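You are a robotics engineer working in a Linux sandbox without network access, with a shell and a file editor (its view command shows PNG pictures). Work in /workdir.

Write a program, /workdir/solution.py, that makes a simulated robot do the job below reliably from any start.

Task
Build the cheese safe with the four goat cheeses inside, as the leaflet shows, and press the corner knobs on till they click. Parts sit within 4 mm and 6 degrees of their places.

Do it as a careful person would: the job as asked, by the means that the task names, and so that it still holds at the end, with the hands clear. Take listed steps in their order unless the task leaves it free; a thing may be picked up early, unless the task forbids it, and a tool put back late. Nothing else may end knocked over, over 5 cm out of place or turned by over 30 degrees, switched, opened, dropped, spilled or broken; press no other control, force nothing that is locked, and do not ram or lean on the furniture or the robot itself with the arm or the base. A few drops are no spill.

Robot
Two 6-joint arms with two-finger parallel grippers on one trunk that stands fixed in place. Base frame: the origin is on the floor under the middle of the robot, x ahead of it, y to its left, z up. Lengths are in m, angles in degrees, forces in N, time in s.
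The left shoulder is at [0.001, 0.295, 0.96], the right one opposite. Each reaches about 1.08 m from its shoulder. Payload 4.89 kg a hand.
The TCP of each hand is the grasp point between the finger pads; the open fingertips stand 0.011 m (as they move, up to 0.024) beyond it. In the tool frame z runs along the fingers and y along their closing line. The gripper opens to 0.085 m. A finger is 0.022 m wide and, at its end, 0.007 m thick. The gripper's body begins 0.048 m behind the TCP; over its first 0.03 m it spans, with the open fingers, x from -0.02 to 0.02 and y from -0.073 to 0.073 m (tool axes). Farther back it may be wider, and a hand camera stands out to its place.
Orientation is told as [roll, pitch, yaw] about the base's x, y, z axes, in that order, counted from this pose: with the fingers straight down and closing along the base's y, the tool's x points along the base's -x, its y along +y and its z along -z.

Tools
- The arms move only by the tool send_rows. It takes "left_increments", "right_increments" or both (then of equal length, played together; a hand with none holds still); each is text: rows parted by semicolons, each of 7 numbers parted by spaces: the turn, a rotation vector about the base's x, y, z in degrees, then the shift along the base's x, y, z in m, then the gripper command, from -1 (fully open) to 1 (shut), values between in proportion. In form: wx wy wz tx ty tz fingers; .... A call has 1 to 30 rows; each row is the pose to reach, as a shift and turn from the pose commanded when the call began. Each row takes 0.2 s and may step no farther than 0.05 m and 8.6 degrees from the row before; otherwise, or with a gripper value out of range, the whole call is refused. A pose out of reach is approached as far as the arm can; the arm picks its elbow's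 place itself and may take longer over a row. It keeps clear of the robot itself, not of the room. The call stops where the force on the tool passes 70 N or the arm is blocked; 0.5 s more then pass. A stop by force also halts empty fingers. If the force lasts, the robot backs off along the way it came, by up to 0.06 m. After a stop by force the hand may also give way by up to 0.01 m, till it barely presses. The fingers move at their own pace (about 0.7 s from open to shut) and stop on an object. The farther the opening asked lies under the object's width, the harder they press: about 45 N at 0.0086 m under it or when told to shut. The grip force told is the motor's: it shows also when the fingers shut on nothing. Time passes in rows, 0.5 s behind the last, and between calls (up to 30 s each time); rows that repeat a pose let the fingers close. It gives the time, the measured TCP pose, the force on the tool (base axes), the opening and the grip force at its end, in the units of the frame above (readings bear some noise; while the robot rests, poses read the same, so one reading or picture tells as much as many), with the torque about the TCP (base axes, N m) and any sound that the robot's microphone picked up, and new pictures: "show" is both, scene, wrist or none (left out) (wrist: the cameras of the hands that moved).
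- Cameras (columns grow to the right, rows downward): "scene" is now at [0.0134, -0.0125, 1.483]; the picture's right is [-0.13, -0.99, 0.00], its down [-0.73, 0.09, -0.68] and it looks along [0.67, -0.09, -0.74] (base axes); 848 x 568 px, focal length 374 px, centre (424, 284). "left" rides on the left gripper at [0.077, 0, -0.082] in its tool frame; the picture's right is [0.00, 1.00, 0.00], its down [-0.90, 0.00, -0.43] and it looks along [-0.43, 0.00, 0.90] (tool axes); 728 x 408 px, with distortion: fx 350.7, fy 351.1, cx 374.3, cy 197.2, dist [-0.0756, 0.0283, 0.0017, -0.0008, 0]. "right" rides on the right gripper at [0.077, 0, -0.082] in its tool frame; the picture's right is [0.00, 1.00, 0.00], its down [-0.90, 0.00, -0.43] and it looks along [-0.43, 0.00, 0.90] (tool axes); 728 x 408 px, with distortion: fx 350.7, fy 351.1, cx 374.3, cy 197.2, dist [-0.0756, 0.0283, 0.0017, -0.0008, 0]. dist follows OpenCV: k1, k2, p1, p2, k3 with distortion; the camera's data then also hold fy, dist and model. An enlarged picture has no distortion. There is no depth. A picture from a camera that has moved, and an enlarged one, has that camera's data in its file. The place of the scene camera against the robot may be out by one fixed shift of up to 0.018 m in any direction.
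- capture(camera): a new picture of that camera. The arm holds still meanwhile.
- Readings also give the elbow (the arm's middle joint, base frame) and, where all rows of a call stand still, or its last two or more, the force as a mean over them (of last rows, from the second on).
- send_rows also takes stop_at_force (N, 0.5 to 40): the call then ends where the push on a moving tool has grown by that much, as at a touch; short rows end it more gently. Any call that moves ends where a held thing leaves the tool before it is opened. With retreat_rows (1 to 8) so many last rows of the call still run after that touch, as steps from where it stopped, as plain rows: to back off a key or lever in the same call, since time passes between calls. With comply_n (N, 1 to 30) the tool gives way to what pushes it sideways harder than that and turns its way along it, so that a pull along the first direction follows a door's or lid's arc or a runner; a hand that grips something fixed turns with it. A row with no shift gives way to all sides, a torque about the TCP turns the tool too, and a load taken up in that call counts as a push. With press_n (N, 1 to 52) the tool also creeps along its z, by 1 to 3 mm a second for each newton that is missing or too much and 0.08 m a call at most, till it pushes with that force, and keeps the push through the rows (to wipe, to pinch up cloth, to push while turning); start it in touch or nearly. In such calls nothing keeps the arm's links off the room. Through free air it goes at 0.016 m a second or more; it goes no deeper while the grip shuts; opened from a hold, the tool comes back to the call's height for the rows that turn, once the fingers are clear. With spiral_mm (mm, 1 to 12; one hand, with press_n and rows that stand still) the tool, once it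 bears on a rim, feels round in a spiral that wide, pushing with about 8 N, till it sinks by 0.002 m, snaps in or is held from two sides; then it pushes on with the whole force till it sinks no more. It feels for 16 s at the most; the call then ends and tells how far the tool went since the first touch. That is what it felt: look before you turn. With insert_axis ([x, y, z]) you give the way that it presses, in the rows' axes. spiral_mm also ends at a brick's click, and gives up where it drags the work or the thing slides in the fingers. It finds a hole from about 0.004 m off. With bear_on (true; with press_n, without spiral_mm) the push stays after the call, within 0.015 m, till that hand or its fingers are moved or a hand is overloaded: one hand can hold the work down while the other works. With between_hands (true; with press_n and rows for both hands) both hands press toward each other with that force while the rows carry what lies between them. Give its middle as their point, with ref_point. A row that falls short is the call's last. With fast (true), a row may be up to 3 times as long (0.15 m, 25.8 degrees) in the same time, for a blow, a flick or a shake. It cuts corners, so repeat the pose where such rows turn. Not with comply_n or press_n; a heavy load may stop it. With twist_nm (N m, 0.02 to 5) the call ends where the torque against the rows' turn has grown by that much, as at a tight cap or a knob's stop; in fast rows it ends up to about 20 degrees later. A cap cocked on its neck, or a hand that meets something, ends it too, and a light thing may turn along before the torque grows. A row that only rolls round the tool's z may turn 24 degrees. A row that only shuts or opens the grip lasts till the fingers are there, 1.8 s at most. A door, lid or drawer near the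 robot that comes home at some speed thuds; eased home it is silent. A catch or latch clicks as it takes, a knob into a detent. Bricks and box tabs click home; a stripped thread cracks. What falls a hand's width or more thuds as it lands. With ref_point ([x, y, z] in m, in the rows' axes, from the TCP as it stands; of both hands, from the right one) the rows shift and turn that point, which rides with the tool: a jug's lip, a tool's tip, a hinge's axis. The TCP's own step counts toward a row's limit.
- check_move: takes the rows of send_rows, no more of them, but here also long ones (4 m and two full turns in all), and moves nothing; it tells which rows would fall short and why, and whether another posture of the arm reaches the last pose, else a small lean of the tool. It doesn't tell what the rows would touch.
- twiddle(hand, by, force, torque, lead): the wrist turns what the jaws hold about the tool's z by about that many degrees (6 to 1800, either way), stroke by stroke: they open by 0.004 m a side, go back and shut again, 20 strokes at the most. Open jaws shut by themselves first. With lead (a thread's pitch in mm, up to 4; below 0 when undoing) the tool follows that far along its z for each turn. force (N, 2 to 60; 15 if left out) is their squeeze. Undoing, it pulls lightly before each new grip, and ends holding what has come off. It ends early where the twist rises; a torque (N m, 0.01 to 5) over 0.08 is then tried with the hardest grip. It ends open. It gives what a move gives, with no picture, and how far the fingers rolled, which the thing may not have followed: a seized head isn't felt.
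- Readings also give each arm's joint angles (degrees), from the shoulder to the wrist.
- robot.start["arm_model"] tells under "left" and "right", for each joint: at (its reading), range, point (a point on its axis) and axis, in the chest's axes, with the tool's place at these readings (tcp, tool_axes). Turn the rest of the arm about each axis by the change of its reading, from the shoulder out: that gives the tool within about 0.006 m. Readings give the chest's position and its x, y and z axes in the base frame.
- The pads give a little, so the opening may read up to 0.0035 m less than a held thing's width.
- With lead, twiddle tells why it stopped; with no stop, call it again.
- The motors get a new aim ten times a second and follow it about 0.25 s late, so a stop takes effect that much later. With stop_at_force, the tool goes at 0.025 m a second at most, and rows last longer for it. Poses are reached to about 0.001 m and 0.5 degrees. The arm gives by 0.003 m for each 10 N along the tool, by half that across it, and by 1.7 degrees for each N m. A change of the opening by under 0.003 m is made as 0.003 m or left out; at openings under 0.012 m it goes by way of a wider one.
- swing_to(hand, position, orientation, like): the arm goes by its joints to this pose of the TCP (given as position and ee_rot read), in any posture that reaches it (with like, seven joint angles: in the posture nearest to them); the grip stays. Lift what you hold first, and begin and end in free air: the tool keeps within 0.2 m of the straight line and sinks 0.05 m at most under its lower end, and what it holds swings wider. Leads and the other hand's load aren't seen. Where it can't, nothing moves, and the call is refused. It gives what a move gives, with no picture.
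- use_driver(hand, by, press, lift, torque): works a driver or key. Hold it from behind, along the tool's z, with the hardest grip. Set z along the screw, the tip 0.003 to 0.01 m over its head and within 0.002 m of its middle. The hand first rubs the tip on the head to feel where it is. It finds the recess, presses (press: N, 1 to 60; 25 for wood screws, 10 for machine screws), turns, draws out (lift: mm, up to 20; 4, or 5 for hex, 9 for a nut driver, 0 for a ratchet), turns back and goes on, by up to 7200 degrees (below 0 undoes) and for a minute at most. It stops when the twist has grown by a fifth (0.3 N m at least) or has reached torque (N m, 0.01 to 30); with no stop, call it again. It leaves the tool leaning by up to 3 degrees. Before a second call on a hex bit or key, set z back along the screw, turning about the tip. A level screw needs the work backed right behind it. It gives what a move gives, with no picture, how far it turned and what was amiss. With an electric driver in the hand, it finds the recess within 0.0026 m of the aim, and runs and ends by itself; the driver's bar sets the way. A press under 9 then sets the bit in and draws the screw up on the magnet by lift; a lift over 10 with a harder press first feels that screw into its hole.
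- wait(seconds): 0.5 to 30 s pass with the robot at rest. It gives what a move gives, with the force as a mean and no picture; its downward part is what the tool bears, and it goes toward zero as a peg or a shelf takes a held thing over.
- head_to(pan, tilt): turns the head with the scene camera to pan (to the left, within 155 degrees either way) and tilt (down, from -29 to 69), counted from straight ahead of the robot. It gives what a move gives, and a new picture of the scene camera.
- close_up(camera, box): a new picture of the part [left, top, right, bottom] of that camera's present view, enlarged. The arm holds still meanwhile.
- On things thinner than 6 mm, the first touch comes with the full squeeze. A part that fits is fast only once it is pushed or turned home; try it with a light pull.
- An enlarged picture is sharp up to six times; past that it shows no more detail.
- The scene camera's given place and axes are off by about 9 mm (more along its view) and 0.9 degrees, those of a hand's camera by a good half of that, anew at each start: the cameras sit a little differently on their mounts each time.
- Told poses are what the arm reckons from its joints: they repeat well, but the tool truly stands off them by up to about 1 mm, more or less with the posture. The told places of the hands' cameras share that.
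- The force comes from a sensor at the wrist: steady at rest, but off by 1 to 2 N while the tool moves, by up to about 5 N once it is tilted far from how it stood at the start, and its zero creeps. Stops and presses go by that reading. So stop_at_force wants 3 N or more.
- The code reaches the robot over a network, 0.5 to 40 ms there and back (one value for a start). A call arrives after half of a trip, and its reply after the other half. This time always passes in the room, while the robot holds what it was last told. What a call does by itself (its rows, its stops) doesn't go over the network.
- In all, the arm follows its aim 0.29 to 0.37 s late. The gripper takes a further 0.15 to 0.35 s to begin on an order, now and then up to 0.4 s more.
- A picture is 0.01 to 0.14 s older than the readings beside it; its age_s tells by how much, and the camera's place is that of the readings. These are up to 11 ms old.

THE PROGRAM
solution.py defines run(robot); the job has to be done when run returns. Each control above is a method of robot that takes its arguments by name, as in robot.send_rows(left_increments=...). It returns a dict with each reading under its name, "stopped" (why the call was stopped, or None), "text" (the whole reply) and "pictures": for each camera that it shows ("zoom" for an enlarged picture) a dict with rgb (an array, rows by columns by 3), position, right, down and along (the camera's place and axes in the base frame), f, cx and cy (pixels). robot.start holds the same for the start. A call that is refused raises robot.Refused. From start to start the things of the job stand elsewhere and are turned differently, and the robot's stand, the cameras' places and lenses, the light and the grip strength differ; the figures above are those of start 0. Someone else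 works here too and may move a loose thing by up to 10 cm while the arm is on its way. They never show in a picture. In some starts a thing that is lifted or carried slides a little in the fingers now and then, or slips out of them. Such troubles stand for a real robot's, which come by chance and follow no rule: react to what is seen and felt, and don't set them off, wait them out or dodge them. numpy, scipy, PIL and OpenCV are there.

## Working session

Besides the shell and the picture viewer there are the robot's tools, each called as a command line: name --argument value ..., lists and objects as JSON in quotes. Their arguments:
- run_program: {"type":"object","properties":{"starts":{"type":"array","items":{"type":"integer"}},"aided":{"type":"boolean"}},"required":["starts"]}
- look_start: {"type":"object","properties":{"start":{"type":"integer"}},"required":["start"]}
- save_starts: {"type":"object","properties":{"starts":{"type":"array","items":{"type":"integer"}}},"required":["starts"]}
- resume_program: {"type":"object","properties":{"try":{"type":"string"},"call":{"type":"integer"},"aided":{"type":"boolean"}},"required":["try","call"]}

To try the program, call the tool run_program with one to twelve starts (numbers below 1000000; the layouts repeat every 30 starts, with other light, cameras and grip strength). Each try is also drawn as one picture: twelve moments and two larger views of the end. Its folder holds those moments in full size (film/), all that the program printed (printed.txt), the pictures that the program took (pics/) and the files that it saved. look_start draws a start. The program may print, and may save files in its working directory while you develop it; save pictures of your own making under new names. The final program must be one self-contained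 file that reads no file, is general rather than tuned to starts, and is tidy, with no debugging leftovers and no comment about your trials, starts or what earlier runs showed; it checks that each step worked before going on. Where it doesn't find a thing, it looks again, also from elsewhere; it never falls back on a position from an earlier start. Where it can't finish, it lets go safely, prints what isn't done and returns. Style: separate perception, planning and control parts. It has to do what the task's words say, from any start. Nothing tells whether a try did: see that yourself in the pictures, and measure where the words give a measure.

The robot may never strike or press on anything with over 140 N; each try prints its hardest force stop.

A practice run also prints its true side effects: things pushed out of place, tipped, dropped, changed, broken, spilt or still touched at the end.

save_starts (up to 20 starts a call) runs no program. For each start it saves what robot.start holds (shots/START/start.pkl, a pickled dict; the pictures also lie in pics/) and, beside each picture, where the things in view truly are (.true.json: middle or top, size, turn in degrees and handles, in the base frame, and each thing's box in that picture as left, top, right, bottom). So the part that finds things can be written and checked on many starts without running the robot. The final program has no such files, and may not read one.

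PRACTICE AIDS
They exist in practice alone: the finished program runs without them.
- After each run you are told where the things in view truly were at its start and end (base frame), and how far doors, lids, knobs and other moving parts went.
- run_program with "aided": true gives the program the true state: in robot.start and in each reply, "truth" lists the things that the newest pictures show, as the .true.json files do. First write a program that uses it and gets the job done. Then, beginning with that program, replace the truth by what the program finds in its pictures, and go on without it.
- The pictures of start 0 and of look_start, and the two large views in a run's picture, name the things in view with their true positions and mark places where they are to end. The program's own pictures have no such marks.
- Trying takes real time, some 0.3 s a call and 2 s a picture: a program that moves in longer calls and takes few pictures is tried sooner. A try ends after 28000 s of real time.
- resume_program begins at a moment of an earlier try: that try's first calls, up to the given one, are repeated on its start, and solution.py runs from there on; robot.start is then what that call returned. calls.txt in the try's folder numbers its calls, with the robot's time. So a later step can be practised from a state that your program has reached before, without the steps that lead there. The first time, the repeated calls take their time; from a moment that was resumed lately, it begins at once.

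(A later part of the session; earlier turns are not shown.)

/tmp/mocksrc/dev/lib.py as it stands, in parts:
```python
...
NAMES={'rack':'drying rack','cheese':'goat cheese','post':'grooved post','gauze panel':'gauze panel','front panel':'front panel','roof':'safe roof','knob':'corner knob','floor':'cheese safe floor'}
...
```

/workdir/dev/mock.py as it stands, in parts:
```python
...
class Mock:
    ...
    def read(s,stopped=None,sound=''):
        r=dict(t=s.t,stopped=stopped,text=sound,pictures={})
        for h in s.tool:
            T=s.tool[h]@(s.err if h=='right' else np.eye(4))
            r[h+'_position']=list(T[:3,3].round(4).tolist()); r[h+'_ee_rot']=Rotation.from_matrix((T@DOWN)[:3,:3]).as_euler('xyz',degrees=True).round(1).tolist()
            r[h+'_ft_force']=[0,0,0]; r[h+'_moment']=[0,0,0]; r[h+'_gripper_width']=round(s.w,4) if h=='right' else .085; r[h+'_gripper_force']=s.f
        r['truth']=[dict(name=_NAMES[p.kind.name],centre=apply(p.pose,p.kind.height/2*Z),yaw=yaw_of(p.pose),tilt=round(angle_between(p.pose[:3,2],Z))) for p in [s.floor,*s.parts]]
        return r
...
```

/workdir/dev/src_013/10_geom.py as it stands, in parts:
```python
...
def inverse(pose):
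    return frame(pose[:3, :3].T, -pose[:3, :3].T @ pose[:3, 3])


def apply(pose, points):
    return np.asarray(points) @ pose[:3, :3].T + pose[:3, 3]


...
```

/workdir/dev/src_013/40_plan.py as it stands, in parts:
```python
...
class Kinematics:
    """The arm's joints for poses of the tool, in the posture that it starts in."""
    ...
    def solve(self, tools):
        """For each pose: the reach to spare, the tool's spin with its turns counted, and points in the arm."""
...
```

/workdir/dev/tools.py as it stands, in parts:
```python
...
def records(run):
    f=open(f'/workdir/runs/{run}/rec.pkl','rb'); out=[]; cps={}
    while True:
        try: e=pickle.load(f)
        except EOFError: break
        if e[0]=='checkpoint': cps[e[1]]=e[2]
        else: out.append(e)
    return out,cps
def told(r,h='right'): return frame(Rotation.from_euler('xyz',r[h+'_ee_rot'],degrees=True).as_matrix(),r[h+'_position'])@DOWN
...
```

```bash
cd /workdir; cat dev/harness.py dev/build.py dev/x_pinch.py dev/show.sh dev/data.py dev/events.py; cat dev/lib.py
```

```text
# ---- development harness ----
import pickle as _pk, time as _time, traceback as _tb, base64 as _b64, zlib as _zl
np.set_printoptions(precision=4,suppress=True,linewidth=250)
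_KINDS={k.name:k for k in (FLOOR,*LEAFLET_STEPS)}
_NAMES={'rack':'drying rack','cheese':'goat cheese','post':'grooved post','gauze panel':'gauze panel','front panel':'front panel','roof':'safe roof','knob':'corner knob','floor':'cheese safe floor'}
class _S: n=0; log=None; truth=[]; verbose=False; notes=[]; t=0; quiet=False; cpu=0
def _log(*a,show=False):
    s=' '.join(str(x) for x in a)
    if _S.log: _S.log.write(s+'\n'); _S.log.flush()
    if (show or _S.verbose) and not _S.quiet: print(s)
def _d(a,b):
    r,v=difference(a,b); R=a[:3,:3].T
    return '(%.1f %.1f %.1f mm; %.1f %.1f %.1f)'%(*(1000*R@v),*(R@r))
def _true(name,pose,kind=None):
    k=_KINDS[name]; c=apply(pose,k.height/2*Z)
    T=[t for t in _S.truth if t['name']==_NAMES[name]]
    if not T: return ''
    t=min(T,key=lambda t:np.linalg.norm(c-t['centre']))
    e=1000*pose[:3,:3].T@(c-t['centre'])
    return 'err(%.1f %.1f %.1f; yaw %.1f tilt %s)'%(*e,(yaw_of(pose)-t['yaw']+180)%360-180,t['tilt'])
def _state(b):
    w=b.world
    return dict(mount=b.arm.mount,opening=b.arm.opening,strength=b.arm.strength,board=(w.board.pose,w.board.xs,w.board.ys),floor=w.floor,built=[(k.name,s) for k,s in w.built],
                loose=[(p.kind.name,p.pose) for p in w.loose],stands=[(p.kind.name,p.pose) for p in w.stands],kin=b.kinematics.__dict__)
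def _restore(b,s):
    b.kinematics.__dict__.update(s['kin']); b.arm.mount=s['mount']; b.arm.opening=s['opening']; b.arm.strength=s.get('strength',45)
    w=b.world=World(Area(*s['board'])); w.floor=s['floor']; b.planner=Planner(b.kinematics,w)
    w.built=[(_KINDS[k],i) for k,i in s['built']]; w.loose=[Part(_KINDS[k],p) for k,p in s['loose']]; w.stands=[Part(_KINDS[k],p) for k,p in s['stands']]
def note(tag,*a):
    _S.notes.append((_S.n,tag,*a))
    if tag=='checkpoint':
        if _S.rec: _pk.dump(('checkpoint',_S.n,_state(a[0])),_S.rec); _S.rec.flush()
        _log('== call',_S.n,'t %.0f cpu %.0f'%(_S.t,_time.process_time()),'built',len(a[0].world.built))
    elif tag=='mount': _log('mount',_d(np.eye(4),a[0]),'q %.2f'%a[1].quality,'floor',a[1].pose[:3,3],_true('floor',a[1].pose),show=True)
    elif tag=='surveyed':
        w=a[0]; _log('found',{k.name[:5]:len(w.loose_parts(k)) for k in LEAFLET_STEPS},show=True)
        for p in w.loose: _log('  ',p.kind.name,(inverse(w.floor)@p.pose)[:3,3],round(yaw_of(inverse(w.floor)@p.pose),1),_true(p.kind.name,p.pose))
    elif tag=='loose': _log(' loose',a[0],'q %.2f/%.0f'%(a[1].quality,a[1].length),_d(a[2],a[1].pose),_true(a[0],a[1].pose))
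    elif tag=='placed': _log(' placed',a[0],a[3],'q %.2f/%.0f'%(a[1].quality,a[1].length),_d(a[2],a[1].pose),_true(a[0],a[2]))
    elif tag=='held':
        job,held,tool,w=a; name=job.kind.name
        _log(' held',name,'q %.2f/%.0f'%(held.quality,held.length),'vs grip',_d(tool@inverse(job.grip),held.pose),_true(name,held.pose))
    elif tag=='safe':
        safe,job,tool=a
        _log(' safe q %.2f/%.0f'%(safe.quality,safe.length),_true('floor',safe.pose),'part vs seat',_d(safe.pose@job.seat,tool@inverse(job.grip)))
    elif tag=='route': pass
    else: _log(' ',tag,*[round(float(x),4) if isinstance(x,(float,np.floating)) else x for x in a],show=False)
_S.rec=None
class _Recorder:
    def __init__(s,robot):
        s._r=robot; s.start=robot.start; s.Refused=robot.Refused; s._save('start',{},robot.start)
    def _save(s,name,kw,r):
        if r.get('truth'): _S.truth=r['truth']
        _S.t=r.get('t',_S.t)
        if _S.rec:
            q=dict(r); q['pictures']={c:{**p,'rgb':cv2.imencode('.png',np.ascontiguousarray(p['rgb']),[cv2.IMWRITE_PNG_COMPRESSION,1])[1]} for c,p in (r.get('pictures') or {}).items()}
            _pk.dump((name,kw,q),_S.rec); _S.rec.flush()
        if 'right_position' in r and name!='start':
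            ex=[l for l in r['text'].split('\n') if not l.startswith(('left_','right_','chest','head','t:','right joints','left joints','stopped'))]
            rows=kw.get('right_increments','').split(';')
            _log('   #%d %.1f %s n%d'%(_S.n,r['t'],name,len(rows)),{k:v for k,v in kw.items() if 'incr' not in k} or '',r['right_position'],r['right_ee_rot'],'F',r['right_ft_force'],'M',r['right_moment'],'w',r['right_gripper_width'],r['right_gripper_force'],(r['stopped'] or '')[:90],ex or '')
        elif name!='start': _log('   #%d %s'%(_S.n,name))
    def __getattr__(s,name):
        def call(**kw):
            _S.n+=1
            r=getattr(s._r,name)(**kw); s._save(name,kw,r); return r
        return call
_run=run
def run(robot):
    _S.log=open('log.txt','w'); _S.rec=open('rec.pkl','wb')
    if _RESUME:
        state=_pk.loads(_zl.decompress(_b64.b64decode(_RESUME)))
        Builder.survey=lambda b:_restore(b,state); Builder.PARKED=Arm(robot,'left').pose
        robot.start.setdefault('arm_model',None); Kinematics.__init__=lambda *a:None
    try: _run(_Recorder(robot))
    except Exception: _log(_tb.format_exc(),show=True)
    _log('end: calls',_S.n,'t',_S.t,'cpu %.0f'%_time.process_time(),show=True)
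"""python dev/build.py final | dev [--resume TRY CALL] [--patch file]"""
import glob,sys,re,pickle,base64,zlib
src=''.join(open(f).read() for f in sorted(glob.glob('/workdir/src/*.py')))
a=sys.argv[1:]
if a[0]=='final':
    src=''.join(l for l in src.splitlines(True) if not re.match(r'\s*note\(',l))
else:
    res=''
    if '--resume' in a:
        i=a.index('--resume'); f=open(f'/workdir/runs/{a[i+1]}/rec.pkl','rb'); st=None
        while True:
            try: e=pickle.load(f)
            except EOFError: break
            if e[0]=='checkpoint' and e[1]==int(a[i+2]): st=e[2]
        res=base64.b64encode(zlib.compress(pickle.dumps(st))).decode(); assert st
    src+=open('/workdir/dev/harness.py').read()+f'\n_RESUME={res!r}\n'
    if '--patch' in a: src+=open(a[a.index('--patch')+1]).read()
compile(src,'solution.py','exec'); open('/workdir/solution.py','w').write(src); print(len(src.splitlines()),'lines')

def _flat():
    T=[t for t in _S.truth if 'panel' in t['name'] and t['tilt']>45]; print('flat',T)
    t=T[0]; return shift(t['centre'])@turn(t['yaw']*Z)
def _build(self):
    self.survey(); arm,world=self.arm,self.world; F=world.floor
    self.pick(PANEL); job=self.job
    self.carry(job,F@shift((-0.25,0.04,0.008))@turn(-15*X)@job.grip)
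    self.release(PANEL); world.lose(job.part)
    v=self.overlook(-0.25,45,10); C=_flat()
    if C[:3,1]@F[:3,1]<0: C=C@turn(180*Z)
    # C: centre, x along rails, y toward the far rail
    pose=C@turn(-90*X)@shift(-0.0585*Z); part=Part(PANEL,pose); world.loose.append(part)
    tip=fingertip(0.012)
    def tool(z): return C@shift((0,-0.0525,z-0.0035+tip))@turn(0*Z)@DOWN
    self.travel(tool(0.06),0.024,self.planner.obstacles()); arm.look()
    arm.play(tool(0.012)); arm.play(*steps(tool(0.012),tool(-0.002),0.0015),stop_at_force=3)
    print('tips over board',(arm.pose[2,3]-fingertip(arm.width))-0.742, arm.readings['stopped']); arm.look()
    arm.set_opening(0.0); print('pinch',arm.width,arm.reading('gripper_force'),arm.reading('ft_force')); arm.look()
    grip=inverse(pose)@arm.pose; job=Job(part,0,grip,None)
    arm.play(*steps(arm.aim,raised(arm.aim,0.03),0.008)); print('lifted',arm.width,arm.reading('ft_force'),arm.reading('moment')); arm.look(); _flat()
    front=world.board.ys[0]
    rest=F@shift((-0.02,front-0.048+0.117,0.0035))@turn(90*X)
    # the safe is in the way at u=0: use the place where the cheeses were
    rest=F@shift((0.33,front-0.048+0.117,0.0035))@turn(90*X)
    rest=F@shift((-0.33,0.07,0.0035))@turn(90*X)@shift(-0.0585*Z)
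    arm.move(raised(arm.aim,0.13)); arm.look(); _flat()
    arm.move(displaced(arm.aim,40*Z,(0.05,0.05,0))); arm.look(); _flat()
    arm.move(displaced(arm.aim,30*F[:3,0],(0,0,0.03))); arm.look(); print([t for t in _S.truth if 'panel' in t['name']]); print(arm.width)
Builder.build=_build
#!/bin/bash
# show.sh run from to : compact log
sed -E 's/stopped in row ([0-9]+) \(right hand\): the force on the tool changed.{0,40}/FS\1/; s/stopped in row ([0-9]+) \(right hand\): /STOP\1 /; s/; the commanded pose is now the//; s/np.float64//g; s/send_rows //; s/\{.stop_at_force.: ([0-9]+)\}/f\1/; s/ M \[[^]]*\]//' /workdir/runs/$1/log.txt | grep -v -E "facings|capture$" | awk -v a=$2 -v b=$3 '{if (match($0,/^   #[0-9]+/)) n=substr($0,5,RLENGTH-4)+0; if (n>=a && n<=b) print}' | cut -c1-${4:-190}
exec(open('/workdir/dev/lib.py').read())
def wview(p,M=np.eye(4)):
    p=loadpic(p)
    T=p['tool'] if 'tool' in p else frame(Rotation.from_euler('xyz',p['rot'],degrees=True).as_matrix(),p['tcp'])@DOWN
    v=View(p,M,[(fingers(round(p.get('width',0.085),3)),T)]); v.tool=T; v.truth=p.get('truth'); return v
def floor_of(tr): return tpose([t for t in tr if 'floor' in t['name']][0])
def load006(s):
    vs=[wview(f'/workdir/runs/006_start{s}/{n}.pkl') for n in('s0','s1','s2')]
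    F=floor_of(sum([v.truth for v in vs],[]))
    def posed(v): return F@shift(v[:3])@turn(v[3:6])
    def mounted(v): return shift(v[6:9])@turn(v[9:])
    def sample(v,r):
        for w in vs: w.mount=mounted(v)
        return [EdgeSamples(w,FLOOR.shape,posed(v),(),r) for w in vs]
    v,q,l=adjust(sample,lambda v,g:g.predicted(posed(v),g.view.told@mounted(v)),(.0007,.0007,.0005,.2,.2,.3,.006,.006,.006,.7,.7,.7),(0.02,0.012,0.005,0.002,0.001))
    for w in vs: w.mount=mounted(v)
    near={n:wview(f'/workdir/runs/006_start{s}/{n}.pkl',mounted(v)) for n in('post','pan','knob','rack','ch1','ch2','ch3','ch4')}
    return levelled(posed(v)),vs,near
def load008(s):
    R,c=records(f'008_start{s}'); st=c[12]
    return st['floor'],[recview(R,n,st['mount']) for n in(4,6,8,10,12)],R,c
SURVEYS=[os.path.basename(p) for p in sorted(glob.glob('/workdir/runs/0*_start*')) if os.path.basename(p)[:3] in('008','010','011') or os.path.basename(p) in('009_start304','009_start306')]
def survey_views(run):
    """Raw wrist views of a recorded survey (mount = identity), the true floor, and the records."""
    R,c=records(run); n=5 if run[:3] in('008','009') else 9
    idx=[i for i,e in enumerate(R) if e[0]=='capture' and e[1]['camera']=='right'][:n]
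    tr=sum([R[i][2].get('truth') or [] for i in idx],[])
    return [recview(R,i) for i in idx],floor_of(tr),R
def true_mount(vs,F):
    def posed(v): return F@shift(v[:3])@turn(v[3:6])
    def mounted(v): return shift(v[6:9])@turn(v[9:])
    def sample(v,r):
        for w in vs: w.mount=mounted(v)
        return [EdgeSamples(w,FLOOR.shape,posed(v),(),r) for w in vs]
    v,q,l=adjust(sample,lambda v,g:g.predicted(posed(v),g.view.told@mounted(v)),(.0007,.0007,.00001,.2,.2,.4,.006,.006,.006,.7,.7,.7),(0.02,0.012,0.005,0.002,0.001))
    for w in vs: w.mount=mounted(v)
    return mounted(v),posed(v),q
def aligned(run):
    F,M=pickle.load(open('/workdir/dev/aligned.pkl','rb'))[run]; vs=survey_views(run)[0]
    for v,m in zip(vs,M): v.mount=m
    return vs,F
def part_near(m,kind,k=0):
    return sorted((p for p in m.parts if p.kind is kind),key=lambda p:distance(p.pose,m.tool['right']))[k]
def move(kind,d,yaw=0,k=0,within=0.12):
    """moves the k-th nearest part of a kind (floor-frame shift d) once the hand is near it"""
    def e(m):
        if m.held or m.w>0.08 or abs(m.w-kind.hold.opening)>0.001: return False
        p=part_near(m,kind,k); q=part_near(m,kind,0)
        if distance(q.pose,m.tool['right'])>within or distance(q.pose,m.floor.pose)<0.11 or distance(p.pose,m.floor.pose)<0.11: return False
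        p.pose=shift(m.F[:3,:2]@d)@p.pose@turn(yaw*Z); print('EVENT moved',kind.name,m.n); return True
    return e
def slide(kind,dz,swing=0,dx=0):
    def e(m):
        if not(m.held and m.held[0].kind is kind and m.held[0].pose[2,3]>0.77): return False
        p,G=m.held; c=shift(kind.hold.height*Z); T=m.tool['right']@m.err
        new=shift(T[:3,0]*dx-Z*dz)@(p.pose@c)@frame(Rotation.from_rotvec(swing*(p.pose[:3,:3].T@T[:3,1]),degrees=True).as_matrix(),(0,0,0))@inverse(c)
        p.pose=new; m.held=(p,inverse(new)@T); print('EVENT slid',kind.name,m.n); return True
    return e
def drop(kind,where,yaw=0,z=0):
    def e(m):
        if not(m.held and m.held[0].kind is kind and m.held[0].pose[2,3]>0.77): return False
        p=m.held[0]; m.held=None; m.w=0.0 if not kind.hold.squeeze else .047; m.f=45*(not kind.hold.squeeze); p.pose=m.F@shift([*where,z])@turn(yaw*Z); print('EVENT dropped',kind.name,m.n); return True
    return e
def move_safe(kind,d,yaw=0):
    def e(m):
        if not(m.held and m.held[0].kind is kind): return False
        D=shift(m.F[:3,:2]@d)@m.floor.pose@turn(yaw*Z)@inverse(m.floor.pose)
        for p in m.parts:
            if p is not m.held[0] and np.abs(apply(inverse(m.floor.pose),p.pose[:3,3])[:2]).max()<0.095: p.pose=D@p.pose
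        m.floor.pose=D@m.floor.pose; print('EVENT moved safe',m.n); return True
    return e
import glob as _g
exec(''.join(open(f).read() for f in sorted(_g.glob('/workdir/src/*.py'))+['/workdir/dev/tools.py']))
import json
NAMES={'rack':'drying rack','cheese':'goat cheese','post':'grooved post','gauze panel':'gauze panel','front panel':'front panel','roof':'safe roof','knob':'corner knob','floor':'cheese safe floor'}
def tpose(t): return shift([*t['centre'][:2],0.742])@turn(t['yaw']*Z)
LAYOUT={RACK:[(-.3,.105,0)],CHEESE:[(u,-.105,0) for u in(.15,.23,.31,.39)],POST:[(u,v,0) for u in(.145,.2) for v in(-.035,.025)],PANEL:[(u,-.061,90) for u in(-.418,-.362,-.306)],FRONT:[(-.25,-.061,90)],ROOF:[(.34,.05,0)],KNOB:[(u,v,0) for u in(-.14,-.195) for v in(-.107,-.047)]}
def true_world(F):
    w=World(Area(F,(-.55,.55),(-.146,.184)))
    for k,L in LAYOUT.items():
        for u,v,a in L:
            p=F@shift([u,v,0])@turn(a*Z); w.loose.append(Part(k,p))
            if k.stand: w.stands.append(Part(k,p))
    return w
```

```bash
cd /workdir; cat dev/tools.py dev/mock.py dev/ed.py; ls runs | tail -30; ls start0/pics
```

```text
import pickle,glob,sys,time,os
from PIL import Image
np.set_printoptions(precision=4,suppress=True,linewidth=200)
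def loadpic(p): return pickle.load(open(p,'rb'))
def overlay(view,bodies,name=None,scale=2,others=(),crop=None):
    im=cv2.resize(view.rgb.astype(np.uint8),None,fx=scale,fy=scale,interpolation=cv2.INTER_CUBIC)
    for sh,T in bodies:
        e=EdgeSamples(view,sh,T,others,0.001,count=600)
        if not len(e.points): continue
        m,t=e.match(np.zeros(len(e.points)),max(1,0.0004/e.pixel))
        for o,mm,tt in zip(e.origins,m,t):
            c=(0,255,0) if tt>0.12 and abs(mm)<max(1,0.0004/e.pixel) else (255,0,255)
            cv2.circle(im,tuple(np.round(((o+0.5)*scale-0.5)*16).astype(int)),12,c,-1,cv2.LINE_AA,4)
    if crop: im=im[crop[1]*scale:crop[3]*scale,crop[0]*scale:crop[2]*scale]
    if name: Image.fromarray(im).save(name)
    return im
def sheet(ims,cols,name):
    h=max(i.shape[0] for i in ims);w=max(i.shape[1] for i in ims);rows=(len(ims)+cols-1)//cols
    W=np.zeros((h*rows,w*cols,3),np.uint8)
    for k,i in enumerate(ims): W[h*(k//cols):h*(k//cols)+i.shape[0],w*(k%cols):w*(k%cols)+i.shape[1]]=i
    Image.fromarray(W).save(name)
def backproject(view,px,z):
    xy=(np.array(px,float)-view.middle)/view.focal
    if view.distortion is not None:
        xy=cv2.undistortPoints(xy.reshape(-1,1,2),np.eye(3),np.array(view.distortion)).reshape(xy.shape)
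    d=np.concatenate([xy,np.ones(xy.shape[:-1]+(1,))],-1)@view.pose[:3,:3].T
    o=view.pose[:3,3]
    return o+d*((z-o[2])/d[...,2:])
def rectify(view,T,xr,yr,res):
    xs=np.arange(*xr,res);ys=np.arange(*yr,res)[::-1]
    P=np.dstack([*np.meshgrid(xs,ys),np.zeros((len(ys),len(xs)))])
    return cv2.remap(view.rgb,view.project(apply(T,P)).astype(np.float32),None,cv2.INTER_CUBIC).clip(0,255).astype(np.uint8)
def escore(sh,T,views,others=(),wmm=0.25):
    tot=[]
    for v in views:
        e=EdgeSamples(v,sh,T,others,0.001,count=600)
        if len(e.points)<5: continue
        m,t=e.match(np.zeros(len(e.points)),max(0.6,wmm*1e-3/e.pixel)); tot.append(t.mean())
    return np.mean(tot)
def tune(fn,par,items,spread,steps=(0.0006,0.0003,0.00015),keys=None,others=()):
    """items: list of (pose, views)"""
    par=dict(par); items=[list(i) for i in items]
    for st in steps:
        for rep in range(2):
            sh=fn(**par)
            for it in items: it[0]=fit_shape(sh,it[0],it[1],spread,others,reaches=(0.002,0.001)).pose
            for k in keys or par:
                c=[par[k]+d*st for d in(-2,-1,0,1,2)]
                sc=[]
                for x in c:
                    try: s=fn(**{**par,k:x}); sc.append(np.mean([escore(s,T,V,others,max(0.2,st*700)) for T,V in items]))
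                    except Exception as ex: sc.append(0)
                par[k]=c[int(np.argmax(sc))]
    return {k:round(float(v),5) for k,v in par.items()},[i[0] for i in items]
NOTES=[]
def note(*a): NOTES.append(a)
def records(run):
    f=open(f'/workdir/runs/{run}/rec.pkl','rb'); out=[]; cps={}
    while True:
        try: e=pickle.load(f)
        except EOFError: break
        if e[0]=='checkpoint': cps[e[1]]=e[2]
        else: out.append(e)
    return out,cps
def told(r,h='right'): return frame(Rotation.from_euler('xyz',r[h+'_ee_rot'],degrees=True).as_matrix(),r[h+'_position'])@DOWN
def recview(R,n,mount=np.eye(4),cam='right'):
    p=dict(R[n][2]['pictures'][cam]); p['rgb']=cv2.imdecode(p['rgb'],1)
    r=[e[2] for e in R[:n+1] if 'right_position' in e[2]][-1]
    if cam!='scene': p['position']=apply(told(r),CAMERA_PLACE)
    v=View(p,mount,[(fingers(round(r['right_gripper_width'],3)),told(r))] if cam!='scene' else ()); v.tool=told(r); v.truth=R[n][2].get('truth'); return v
"""A crude offline stand-in for the robot (flat rendering, no dynamics), to shake out logic errors."""
import sys,os,glob,json,pickle
exec(''.join(open(f).read() for f in sorted(glob.glob('/workdir/src/*.py')))+open('/workdir/dev/harness.py').read()+"\n_RESUME=''\n")
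LAYOUT={RACK:[(-.3,.105,0)],CHEESE:[(u,-.105,0) for u in(.15,.23,.31,.39)],POST:[(u,v,0) for u in(.145,.2) for v in(-.035,.025)],PANEL:[(u,-.061,90) for u in(-.418,-.362,-.306)],FRONT:[(-.25,-.061,90)],ROOF:[(.34,.05,0)],KNOB:[(u,v,0) for u in(-.14,-.195) for v in(-.107,-.047)]}
COL={FLOOR:(215,150,70),RACK:(215,180,120),CHEESE:(225,225,210),POST:(220,185,110),PANEL:(50,110,85),FRONT:(150,40,35),ROOF:(220,190,115),KNOB:(70,38,25)}
DARK=(60,35,25)
def painted(k):
    out=[(s,COL[k]) for s in k.shape.solids]
    if k is ROOF: out=[out[0]]+[(s,DARK) for s,c in out[1:]]
    if k is FRONT: out[-2]=(out[-2][0],(220,215,190)); out[-1]=(out[-1][0],(200,160,60))
    for i,m in enumerate(m for m in k.shape.marks if len(m)>2): out.append((Solid(np.vstack([m+[0,0,1e-4],m-[0,0,1e-3]])),(50,55,60) if k is FLOOR and i==0 else DARK))
    return out
PAINT={k:painted(k) for k in COL}
class Mock:
    class Refused(Exception): pass
    def __init__(s,n,events=()):
        s.st=st=pickle.load(open(f'/workdir/shots/{n}/start.pkl','rb')); s.rng=np.random.default_rng(n); s.events=list(events); s.n=0
        t=[t for t in json.load(open(f'/workdir/shots/{n}/pics/000_scene.true.json'))['things'] if 'floor' in t['name']][0]
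        s.F=F=shift([*t['centre'][:2],0.742])@turn(t['yaw']*Z); s.floor=Part(FLOOR,F)
        s.parts=[Part(k,F@shift([u,v,0])@turn(a*Z)) for k,L in LAYOUT.items() for u,v,a in L]
        s.static=[(box((-.6,.6),(-.27,.32),(-.05,-.012)),(200,140,70),F@shift([0,.1,0])),(box((-.44,.445),(-.146,.184),(-.012,0)),(125,128,135),F)]
        s.static+=[(so,DARK,p.pose) for p in s.parts if p.kind.stand for so in p.kind.stand.solids]
        s.tool={h:frame(Rotation.from_euler('xyz',st[h+'_ee_rot'],degrees=True).as_matrix(),st[h+'_position'])@DOWN for h in('left','right')}
        s.w=0.085; s.f=0; s.held=None; s.t=0; s.err=np.eye(4); s.clicked=set()
        s.cam=inverse(s.tool['right'])@View(st['pictures']['right']).told; s.cam[:3,3]=CAMERA_PLACE
        s.mount=shift(s.rng.normal(0,.003,3))@turn(s.rng.normal(0,.3,3)); s.smount=shift(s.rng.normal(0,.005,3))@turn(s.rng.normal(0,.5,3))
        s.start={**st,**s.read()}; s.rays={}
    def read(s,stopped=None,sound=''):
        r=dict(t=s.t,stopped=stopped,text=sound,pictures={})
        for h in s.tool:
            T=s.tool[h]@(s.err if h=='right' else np.eye(4))
            r[h+'_position']=list(T[:3,3].round(4).tolist()); r[h+'_ee_rot']=Rotation.from_matrix((T@DOWN)[:3,:3]).as_euler('xyz',degrees=True).round(1).tolist()
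            r[h+'_ft_force']=[0,0,0]; r[h+'_moment']=[0,0,0]; r[h+'_gripper_width']=round(s.w,4) if h=='right' else .085; r[h+'_gripper_force']=s.f
        r['truth']=[dict(name=_NAMES[p.kind.name],centre=apply(p.pose,p.kind.height/2*Z),yaw=yaw_of(p.pose),tilt=round(angle_between(p.pose[:3,2],Z))) for p in [s.floor,*s.parts]]
        return r
    def render(s,pic,told,mount,extra):
        v=View({**pic,'position':told[:3,3],'right':told[:3,0],'down':told[:3,1],'along':told[:3,2]},mount); W,H=v.size
        if W not in s.rays:
            xy=(np.dstack(np.meshgrid(np.arange(W),np.arange(H)))-v.middle)/v.focal
            if v.distortion is not None: xy=cv2.undistortPoints(xy.reshape(-1,1,2),np.eye(3),np.array(v.distortion,float)).reshape(H,W,2)
            s.rays[W]=np.dstack([xy,np.ones((H,W))]).astype(np.float32)
        R=s.rays[W]; im=np.zeros((H,W,3),np.float32)+(110,60,50); dep=np.full((H,W),9.,np.float32)
        for so,col,T in s.static+[(so,c,p.pose) for p in [s.floor,*s.parts] for so,c in PAINT[p.kind]]+extra:
            L=inverse(v.pose)@T; c=apply(L,so.corners)
            if c[:,2].max()<0.01: continue
            if c[:,2].min()<0.02: x0,y0,x1,y1=0,0,W,H
            else: px=v.pixels(c); m=3+0.04*np.ptp(px,axis=0).max(); x0,y0=np.maximum(px.min(0)-m,0).astype(int); x1,y1=np.minimum(px.max(0)+m,(W,H)).astype(int)
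            if x1<=x0 or y1<=y0: continue
            n=(so.planes[:,:3]@L[:3,:3].T).astype(np.float32); d=(so.planes[:,3]-n@L[:3,3]).astype(np.float32)
            rate=R[y0:y1,x0:x1]@n.T; rate[np.abs(rate)<1e-9]=1e-9; t=-d/rate
            en=np.where(rate<0,t,-1); k=en.argmax(-1); en=en.max(-1); hit=(en<np.where(rate>0,t,9).min(-1))&(en>0)&(en<dep[y0:y1,x0:x1])
            sh=0.68+0.32*(so.planes[:,:3]@T[:3,:3].T)@unit(np.array([-.45,.2,.87]))
            dep[y0:y1,x0:x1][hit]=en[hit]; im[y0:y1,x0:x1][hit]=sh[k[hit]][:,None]*col
        im=cv2.GaussianBlur(im,(0,0),0.8)+s.rng.normal(0,1.5,im.shape)
        return {**pic,'rgb':im.clip(0,255).astype(np.uint8),'position':told[:3,3],'right':told[:3,0],'down':told[:3,1],'along':told[:3,2]}
    def tick(s):
        s.n+=1
        for e in list(s.events):
            if e(s): s.events.remove(e)
    def capture(s,camera):
        s.tick(); pic=s.st['pictures'][camera]; T=s.tool['right']@s.err
        p=s.render(pic,View(pic).told,s.smount,[]) if camera=='scene' else s.render(pic,T@s.cam,s.mount,[(so,(30,30,30),T) for so in fingers(round(s.w,3)).solids[1:3]+fingers(round(s.w,3)).solids[4:]]+[(so,(30,30,30) if i%2==0 else (130,130,130),T@shift((0,np.sign(so.centre[1])*(s.w-.085)/2,fingertip(s.w)-fingertip(.085)))) for i,so in enumerate(open_pads().solids)])
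        return dict(stopped=None,text='',pictures={camera:p},truth=s.read()['truth'])
    def head_to(s,pan,tilt): return s.capture('scene')
    def wait(s,seconds): return s.read()
    def support(s,p):
        """The height at which the part comes to rest where it is, and the slot's pose if it's over one."""
        k=p.kind
        for sl in k.slots:
            for a in np.arange(0,360,k.symmetry) if k.symmetry else [yaw_of(inverse(s.floor.pose@sl)@p.pose)]:
                S=s.floor.pose@sl@turn(a*Z); low=k.body.corners[k.body.corners[:,2]<1e-4]
                miss=np.linalg.norm((apply(S,low)-apply(p.pose,low))[:,:2],axis=1).max()
                if miss<0.0018 or (not k.travel and miss<0.01): return S[2,3],(S if k.travel else None)
                if miss<0.01: return S[2,3]+k.travel,None
        inside=np.abs(apply(inverse(s.floor.pose),p.pose[:3,3])[:2]).max()<0.095
        return 0.742+(max(0.03,*[q.pose[2,3]-.742+.01 for q in s.parts if q.kind in(RACK,ROOF) and q is not p and distance(q.pose,s.floor.pose)<.16]+[0]) if inside else 0),None
    def send_rows(s,left_increments=None,right_increments=None,**kw):
        s.tick(); h='left' if left_increments else 'right'; rows=np.array([[float(x) for x in r.split()] for r in (left_increments or right_increments).split(';')])
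        A=prev=s.tool[h]; assert len(rows)<=30 and np.abs(rows[:,6]).max()<=1; stopped=None; sound=''
        for r in rows:
            B=displaced(A,r[:3],r[3:6]); a,d=difference(prev,B)
            if np.linalg.norm(a)>8.6 or np.linalg.norm(d)>0.05: raise s.Refused('row too long')
            prev=B
        s.t+=0.2*len(rows)+0.7
        if h=='left': s.tool[h]=B; return s.read()
        if np.abs(rows[:,:6]).max()>1e-4: s.err=shift(s.rng.normal(0,.0002,3))@turn(s.rng.normal(0,.1,3))
        want=(1-rows[-1,6])/2*.085
        if s.held and want>s.held[0].kind.hold.width+.001: s.drop()
        for r in rows:
            B=displaced(A,r[:3],r[3:6]); T=B@s.err
            if s.held:
                p,G=s.held; old=p.pose; p.pose=T@inverse(G); z,S=s.support(p); sinking=p.pose[2,3]<old[2,3]-0.001 and np.linalg.norm((p.pose-old)[:2,3])<0.004
                if p.kind is KNOB and S is not None and id(p) not in s.clicked and sinking and p.pose[2,3]<z+0.003:
                    if kw.get('stop_at_force',70)<15: z+=0.003
                    else: s.clicked.add(id(p)); sound='heard: snap'
                if p.pose[2,3]<z-0.0005 and sinking:
                    B=raised(B,z-p.pose[2,3]); p.pose=raised(p.pose,z-p.pose[2,3]); stopped='stopped: the force on the tool changed'
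            s.tool[h]=B; T=B@s.err
            pts=apply(T,hand(round(max(s.w,want),3)).skin)
            for q in [s.floor,*s.parts]:
                if not(s.held and q is s.held[0]) and q.kind.body.gap(apply(inverse(q.pose),pts)).min()<-0.001: print('MOCK: hand touches',q.kind.name,'call',s.n)
            if stopped: break
        if not s.held and want<0.001 and kw.get('stop_at_force',0)>30:
            tip=apply(s.tool[h],fingertip(0.)*Z)
            for p in s.parts:
                if p.kind is KNOB and np.linalg.norm((tip-p.pose[:3,3])[:2])<0.008 and tip[2]<p.pose[2,3]+.023:
                    p.pose[2,3]=0.742+ROOF_TOP; s.tool[h]=raised(s.tool[h],p.pose[2,3]+.023-tip[2]); stopped='stopped: force'
                    if id(p) not in s.clicked: s.clicked.add(id(p)); sound='heard: snap'
            return s.read(stopped,sound)
        if not s.held:
            s.w=want; s.f=0 if want>0.001 else 45
            for p in s.parts:
                c=apply(inverse(T)@p.pose,p.kind.hold.height*Z)
                if want<p.kind.hold.width and np.linalg.norm(c)<0.027 and abs(c[1])<0.012:
                    p.pose=shift(-c[1]*T[:3,1])@p.pose; s.held=(p,inverse(p.pose)@T); s.w=p.kind.hold.width; s.f=6 if want else 45
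        return s.read(stopped,sound)
    def drop(s):
        p=s.held[0]; s.held=None; z,S=s.support(p); hz=p.pose[2,3]
        p.pose=levelled(p.pose) if S is None else S.copy(); p.pose[2,3]=hz if p.kind is KNOB and S is not None and id(p) not in s.clicked and hz<z+.011 else z
    def report(s):
        bad=[]
        for p in s.parts:
            d=min(distance(p.pose,s.floor.pose@sl) for sl in p.kind.slots)
            if d>0.003: bad.append((p.kind.name,round(d,3)))
        print('MOCK RESULT',bad or 'all in place','clicks',len(s.clicked))
if __name__=='__main__':
    os.makedirs('/tmp/mock/'+sys.argv[1],exist_ok=True); os.chdir('/tmp/mock/'+sys.argv[1]); ev=[]
    if len(sys.argv)>2: exec(open('/workdir/dev/events.py').read()); ev=eval(sys.argv[2])
    m=Mock(int(sys.argv[1]),ev); run(m); m.report()
def sub(f,a,b,n=1):
    f='/workdir/src/'+f if '/' not in f else f
    s=open(f).read(); assert s.count(a)>=1,(f,a); assert n==0 or s.count(a)==n,(f,a,s.count(a)); open(f,'w').write(s.replace(a,b))
def cut(f,a,b,new):
    """replace from the start of a up to (not including) b"""
    f='/workdir/src/'+f if '/' not in f else f
    s=open(f).read(); assert s.count(a)==1,(f,a,s.count(a)); i=s.index(a); j=s.index(b,i+1) if b else len(s); open(f,'w').write(s[:i]+new+s[j:])
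011_start317
011_start318
011_start319
011_start320
011_start321
012_start322
012_start323
012_start324
012_start325
012_start326
012_start327
012_start328
012_start329
012_start330
012_start331
012_start332
012_start333
013_start334
013_start335
013_start336
013_start337
013_start338
013_start339
013_start340
013_start341
013_start342
013_start343
013_start344
013_start345
014_start336
000_left.json
000_left.png
000_right.json
000_right.png
000_scene.json
000_scene.png
```

View /workdir/start0/pics/000_scene.png

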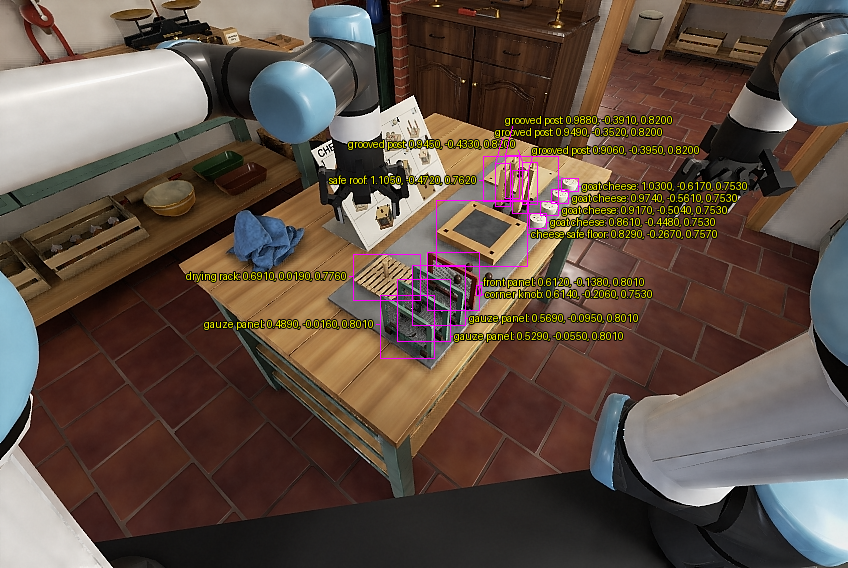

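```bash
cd /workdir; grep -l "mishap" runs/01[0-3]*/log.txt; for r in runs/01[123]_start*; do grep -n -E "left the tool|slipped|mishap" $r/log.txt | head -3 | sed "s|^|$(basename $r) |" | cut -c1-330; done
```

```text
runs/012_start324/log.txt
runs/012_start325/log.txt
runs/012_start326/log.txt
runs/012_start327/log.txt
runs/012_start329/log.txt
runs/012_start330/log.txt
runs/012_start331/log.txt
runs/012_start332/log.txt
runs/012_start333/log.txt
runs/013_start334/log.txt
runs/013_start335/log.txt
runs/013_start342/log.txt
runs/013_start343/log.txt
012_start324 330:   #145 327.6 send_rows n19  [1.09, -0.5174, 0.8955] [-0.3, 40.0, -160.9] F [1.3, -1.4, -0.3] M [0.18, 0.13, 0.24] w 0.0 19.6 stopped in row 6 (right hand): the held thing left the tool; the commanded pose is now the 
012_start324 333:  mishap the roof has slipped out of the fingers
012_start325 103:   #31 58.0 send_rows n18  [0.8615, -0.5071, 0.9316] [-0.1, 0.1, 90.0] F [0.6, -0.8, -0.8] M [0.1, 0.08, 0.01] w 0.0476 0.0 stopped in row 9 (right hand): the held thing left the tool; the commanded pose is now the 
012_start325 106:  mishap the cheese has slipped out of the fingers
012_start325 210:  mishap the cheese doesn't go in
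012_start326 354:  mishap the safe isn't where it was
012_start327 251:  mishap no post can be reached
012_start327 315:  mishap no post can be reached
012_start327 379:  mishap no post can be reached
012_start329 85:   #21 37.0 send_rows n16  [0.7566, -0.0646, 0.9301] [0.0, 0.1, -1.0] F [-0.2, -0.4, -0.5] M [0.03, -0.03, -0.01] w 0.0 24.9 stopped in row 8 (right hand): the held thing left the tool; the commanded pose is now the 
012_start329 88:  mishap the rack has slipped out of the fingers
012_start330 417:  mishap the arm fell short of its aim
012_start331 326:  mishap the safe isn't where it was
012_start332 415:  mishap the knob doesn't go in
012_start332 501:  mishap the knob doesn't go in
012_start332 561:  mishap the knob didn't stay in its place
012_start333 187:   #72 144.9 send_rows n20  [0.8639, -0.4745, 0.9615] [0.1, -5.2, -45.1] F [0.1, -1.2, 0.1] M [0.17, 0.02, -0.01] w 0.0 27.7 stopped in row 11 (right hand): the held thing left the tool; the commanded pose is now th 
012_start333 190:  mishap the post has slipped out of the fingers
012_start333 264:  mishap no post can be reached
013_start334 151:   #45 81.7 send_rows n11  [0.798, -0.3996, 0.835] [-0.5, -0.1, 65.4] F [-0.4, -0.6, -1.0] M [0.09, -0.05, 0.01] w 0.048 0.1 stopped in row 8 (right hand): the held thing left the tool; the commanded pose is now the 
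013_start334 154:  mishap the cheese has slipped out of the fingers
013_start335 397:  mishap the gauze panel doesn't go in
013_start335 528:   #201 465.1 send_rows n14  [0.7466, -0.2893, 0.9493] [-0.1, 0.3, -29.2] F [-1.0, -0.7, 1.1] M [0.08, -0.16, 0.01] w 0.0 30.8 stopped in row 11 (right hand): the held thing left the tool; the commanded pose is now th ['heard: thud']
013_start335 531:  mishap the knob has slipped out of the fingers
013_start342 364:   #119 249.5 send_rows n21  [0.5701, -0.1293, 0.9878] [-0.2, -4.8, -133.9] F [0.6, -0.2, -0.5] M [0.06, 0.08, 0.0] w 0.0 16.7 stopped in row 9 (right hand): the held thing left the tool; the commanded pose is now the 
013_start342 367:  mishap the gauze panel has slipped out of the fingers
013_start342 405:  mishap a gauze panel isn't to be found
013_start343 533:  mishap the safe isn't where it was
013_start343 578:  mishap the safe isn't where it was
013_start343 605:  mishap the safe isn't where it was
```

```bash
cd /workdir; cat runs/014_start336/calls.txt | tail -22 | cut -c1-150; cat runs/014_start336/printed.txt | cut -c1-600; cat > /tmp/k1.py <<'E'
exec(open('/workdir/dev/data.py').read())
st=pickle.load(open('/workdir/shots/6/start.pkl','rb'))
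for s in('left','right'):
    m=st['arm_model'][s]; print(s)
    for k in m: print(' ',k,np.round(m[k],3).tolist())
    print(Kinematics(st,s).__dict__)
    T=told(st,s); print(T[:3,3],Kinematics(st,s).solve(T),st[s+'_elbow'])
for run in('013_start335','012_start332','012_start333','012_start325','013_start342','012_start324','012_start329','013_start334'):
    R,c=records(run); F=list(c.values())[0]['floor']; seen=set()
    for i,e in enumerate(R):
        for t in e[2].get('truth') or []:
            if t['tilt']>4 and any(n==t['name'] for n in NAMES.values()) and t['centre'][2]<0.83:
                key=(t['name'],tuple(np.round(t['centre'],2)))
                if key not in seen: seen.add(key); print(run,i,t['name'],apply(inverse(F),t['centre']),t['yaw'],t['tilt'])
print(t)
E
python /tmp/k1.py
```

```text
105 230.8 s send_rows
106 232.1 s send_rows
107 240.5 s send_rows
108 244.4 s send_rows
109 246.3 s send_rows
110 250.6 s send_rows
111 250.7 s capture
112 257.9 s send_rows
113 257.9 s capture
114 259.1 s send_rows
115 260.0 s send_rows
116 260.1 s capture
117 261.6 s send_rows
118 261.6 s capture
119 263.2 s send_rows
120 263.2 s capture
121 264.6 s send_rows
122 264.6 s capture
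123 266.4 s send_rows
124 266.4 s capture
125 267.9 s send_rows
126 268.0 s capture
flat [{'name': 'gauze panel', 'centre': [0.715, -0.008, 0.745], 'size': [0.139, 0.007, 0.117], 'yaw': -46.0, 'tilt': 90, 'foot_top_z': [0.742, 0.749]}]
tips over board 0.05119168186682432 stopped in row 1 (right hand): the force on the tool changed by as much as was asked; the commanded pose now lies on the row's line, as far along as the tool got
pinch 0.0 21.4 [1.2, 0.5, 9.1]
lifted 0.0 [0.6, 0.0, -0.2] [-0.01, 0.12, -0.01]
flat [{'name': 'gauze panel', 'centre': [0.715, -0.008, 0.745], 'size': [0.139, 0.007, 0.117], 'yaw': -46.0, 'tilt': 90, 'foot_top_z': [0.742, 0.749]}]
flat [{'name': 'gauze panel', 'centre': [0.715, -0.008, 0.745], 'size': [0.139, 0.007, 0.117], 'yaw': -46.0, 'tilt': 90, 'foot_top_z': [0.742, 0.749]}]
flat [{'name': 'gauze panel', 'centre': [0.715, -0.008, 0.745], 'size': [0.139, 0.007, 0.117], 'yaw': -46.0, 'tilt': 90, 'foot_top_z': [0.742, 0.749]}]
[{'name': 'gauze panel', 'centre': [0.477, -0.006, 0.801], 'size': [0.139, 0.007, 0.117], 'yaw': 44.0, 'tilt': 0, 'foot_top_z': [0.742, 0.859]}, {'name': 'gauze panel', 'centre': [0.715, -0.008, 0.745], 'size': [0.139, 0.007, 0.117], 'yaw': -46.0, 'tilt': 90, 'foot_top_z': [0.742, 0.749]}, {'name': 'gauze panel', 'centre': [0.555, -0.086, 0.801], 'size': [0.139, 0.007, 0.117], 'yaw': 44.0, 'tilt': 0, 'foot_top_z': [0.742, 0.859]}, {'name': 'front panel', 'centre': [0.6, -0.128, 0.801], 'size': [0.139, 0.017, 0.117], 'yaw': 44.0, 'tilt': 0, 'foot_top_z': [0.742, 0.859]}]
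0.0
The cheese safe is built.
end: calls 24 t 267.9 cpu 9
left
  at [29.75, 23.0, 0.0, 75.56, 98.46, 89.97, 29.7]
  range [[-170.0, 170.0], [-95.0, 112.0], [0.0, 0.0], [2.0, 164.0], [-66.0, 273.0], [-170.0, 170.0], [-175.0, 175.0]]
  point [[0.06, 0.42, 0.0], [-0.008, 0.3, 0.0], [-0.008, 0.3, 0.0], [0.201, 0.332, 0.391], [0.537, 0.139, 0.333], [0.474, 0.029, 0.333], [0.561, -0.021, 0.233]]
  axis [[0.0, 0.0, -1.0], [0.496, 0.868, 0.0], [0.0, 0.0, 0.0], [0.496, 0.868, 0.0], [-0.496, -0.868, 0.0], [0.868, -0.496, -0.002], [0.002, -0.0, 1.0]]Traceback (most recent call last):
  File "/tmp/k1.py", line 5, in <module>
    for k in m: print(' ',k,np.round(m[k],3).tolist())
                            ~~~~~~~~^^^^^^^^
    return _wrapfunc(a, 'round', decimals=decimals, out=out)
    return _wrapit(obj, method, *args, **kwds)
    result = getattr(arr, method)(*args, **kwds)
numpy._core._exceptions._UFuncOutputCastingError: Cannot cast ufunc 'multiply' output from dtype('float64') to dtype('bool') with casting rule 'same_kind'
```

```bash
cd /workdir; sed -i 's/for k in m: print.*/for k in m: print(" ",k,m[k])/' /tmp/k1.py; python /tmp/k1.py
```

```text
left
  at [29.75, 23.0, 0.0, 75.56, 98.46, 89.97, 29.7]
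  range [[-170.0, 170.0], [-95.0, 112.0], [0.0, 0.0], [2.0, 164.0], [-66.0, 273.0], [-170.0, 170.0], [-175.0, 175.0]]
  point [[0.06, 0.42, 0.0], [-0.0085, 0.3002, 0.0], [-0.0085, 0.3002, 0.0], [0.2007, 0.3315, 0.3912], [0.5372, 0.1392, 0.3329], [0.4742, 0.0289, 0.3329], [0.5609, -0.0206, 0.2327]]
  axis [[0.0, 0.0, -1.0], [0.4962, 0.8682, 0.0], [0.0, 0.0, 0.0], [0.4962, 0.8682, 0.0], [-0.4962, -0.8682, 0.0], [0.8682, -0.4962, -0.0018], [0.0018, -0.0004, 1.0]]
  slides [False, False, False, False, False, False, False]
  tcp [0.5606, -0.0206, 0.0907]
  tool_axes [[-1.0, 0.0008, 0.0018], [0.0008, 1.0, 0.0004], [-0.0018, 0.0004, -1.0]]
{'shoulder': array([0.0601, 0.42  , 0.9601]), 'offset': np.float64(-0.13402698), 'span': np.float64(0.8169268065515836), 'tool': np.float64(-0.24202467999999996), 'wrist': np.float64(0.1000015171340569), 'roll_limit': 170.0}
[ 0.5609 -0.0208  1.0507] (array(0.2434), np.float64(-3.762137217577788e-05), array([[ 0.5604, -0.0208,  0.7387],
       [ 0.5604, -0.0208,  0.7618],
       [ 0.5604, -0.0208,  0.7856],
       [ 0.5605, -0.0208,  0.8087],
       [ 0.5318, -0.0044,  0.8087],
       [ 0.5023,  0.0125,  0.8088],
       [ 0.4737,  0.0289,  0.8088],
       [ 0.4957,  0.0673,  0.8088],
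       [ 0.5183,  0.1068,  0.8088],
       [ 0.5403,  0.1452,  0.8088],
       [ 0.4874,  0.1754,  0.8255],
       [ 0.433 ,  0.2066,  0.8426]])) [0.201, 0.332, 1.3509]
right
  at [-21.03, -0.35, 0.0, 105.04, 104.7, 89.99, -21.06]
  range [[-170.0, 170.0], [-95.0, 112.0], [0.0, 0.0], [2.0, 164.0], [-66.0, 273.0], [-170.0, 170.0], [-175.0, 175.0]]
  point [[0.06, -0.42, 0.0], [0.1095, -0.2912, 0.0], [0.1095, -0.2912, 0.0], [0.0601, -0.4125, 0.425], [0.414, -0.5486, 0.3256], [0.4596, -0.4301, 0.3256], [0.5529, -0.466, 0.2256]]
  axis [[0.0, 0.0, 1.0], [0.3589, 0.9334, 0.0], [0.0, 0.0, 0.0], [0.3589, 0.9334, 0.0], [-0.3589, -0.9334, 0.0], [-0.9334, 0.3589, -0.0001], [0.0002, 0.0001, -1.0]]
  slides [False, False, False, False, False, False, False]
  tcp [0.553, -0.466, 0.0835]
  tool_axes [[-1.0, -0.0004, -0.0002], [-0.0004, 1.0, 0.0001], [0.0002, 0.0001, -1.0]]
{'shoulder': array([ 0.0601, -0.42  ,  0.9601]), 'offset': np.float64(0.1339891), 'span': np.float64(0.8170066764476975), 'tool': np.float64(0.24211508999999998), 'wrist': np.float64(0.10002532741899799), 'roll_limit': 170.0}
[ 0.553  -0.466   1.0435] (array(0.3193), np.float64(0.0), array([[ 0.553 , -0.466 ,  1.2156],
       [ 0.553 , -0.466 ,  1.2387],
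       [ 0.553 , -0.466 ,  1.2625],
       [ 0.553 , -0.466 ,  1.2856],
       [ 0.5222, -0.4542,  1.2856],
       [ 0.4904, -0.4419,  1.2856],
       [ 0.4596, -0.4301,  1.2856],
       [ 0.4438, -0.4714,  1.2856],
       [ 0.4274, -0.5139,  1.2856],
       [ 0.4115, -0.5552,  1.2856],
       [ 0.3729, -0.5403,  1.2498],
       [ 0.3331, -0.525 ,  1.2129]])) [0.0601, -0.4132, 1.3851]
013_start335 285 gauze panel [-0.088  -0.0016  0.0747] 47.0 11
013_start335 286 gauze panel [-0.0916 -0.0023  0.0637] 47.0 8
012_start332 190 corner knob [-0.1931 -0.0986  0.033 ] -44.0 44
012_start332 191 corner knob [-0.1931 -0.0986  0.014 ] -44.0 44
012_start332 192 corner knob [-0.1911 -0.0922  0.009 ] -59.0 85
012_start332 209 corner knob [-0.1939 -0.0979  0.01  ] -72.0 84
012_start332 237 corner knob [-0.1995 -0.1064  0.039 ] -74.0 82
012_start332 238 corner knob [-0.1995 -0.1064  0.019 ] -74.0 82
012_start332 239 corner knob [-0.198  -0.1078  0.009 ] -71.0 90
012_start333 72 grooved post [ 0.2374 -0.2207 -0.0367] -72.0 144
012_start333 73 grooved post [ 0.236  -0.2249 -0.0487] -81.0 158
012_start333 74 grooved post [ 0.3441 -0.1738 -0.7317] -46.0 90
012_start325 31 goat cheese [ 0.2239 -0.1559  0.0078] -60.0 24
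012_start325 59 goat cheese [ 0.0323 -0.0335  0.0628] -60.0 25
012_start325 64 goat cheese [ 0.0323 -0.0335  0.0658] -60.0 18
012_start325 82 goat cheese [ 0.2239 -0.1573  0.0238] -58.0 12
012_start325 94 goat cheese [-0.0334  0.0336  0.0618] -59.0 21
012_start325 97 goat cheese [-0.0341  0.0329  0.0658] -59.0 18
012_start325 119 goat cheese [ 0.226  -0.1623  0.0068] -57.0 19
013_start342 119 gauze panel [-0.2652 -0.0696  0.0571] 45.0 16
{'name': 'corner knob', 'centre': [0.831, -0.387, 0.912], 'size': [0.02, 0.02, 0.023], 'yaw': -45.0, 'tilt': 0, 'foot_top_z': [0.9, 0.923]}
```

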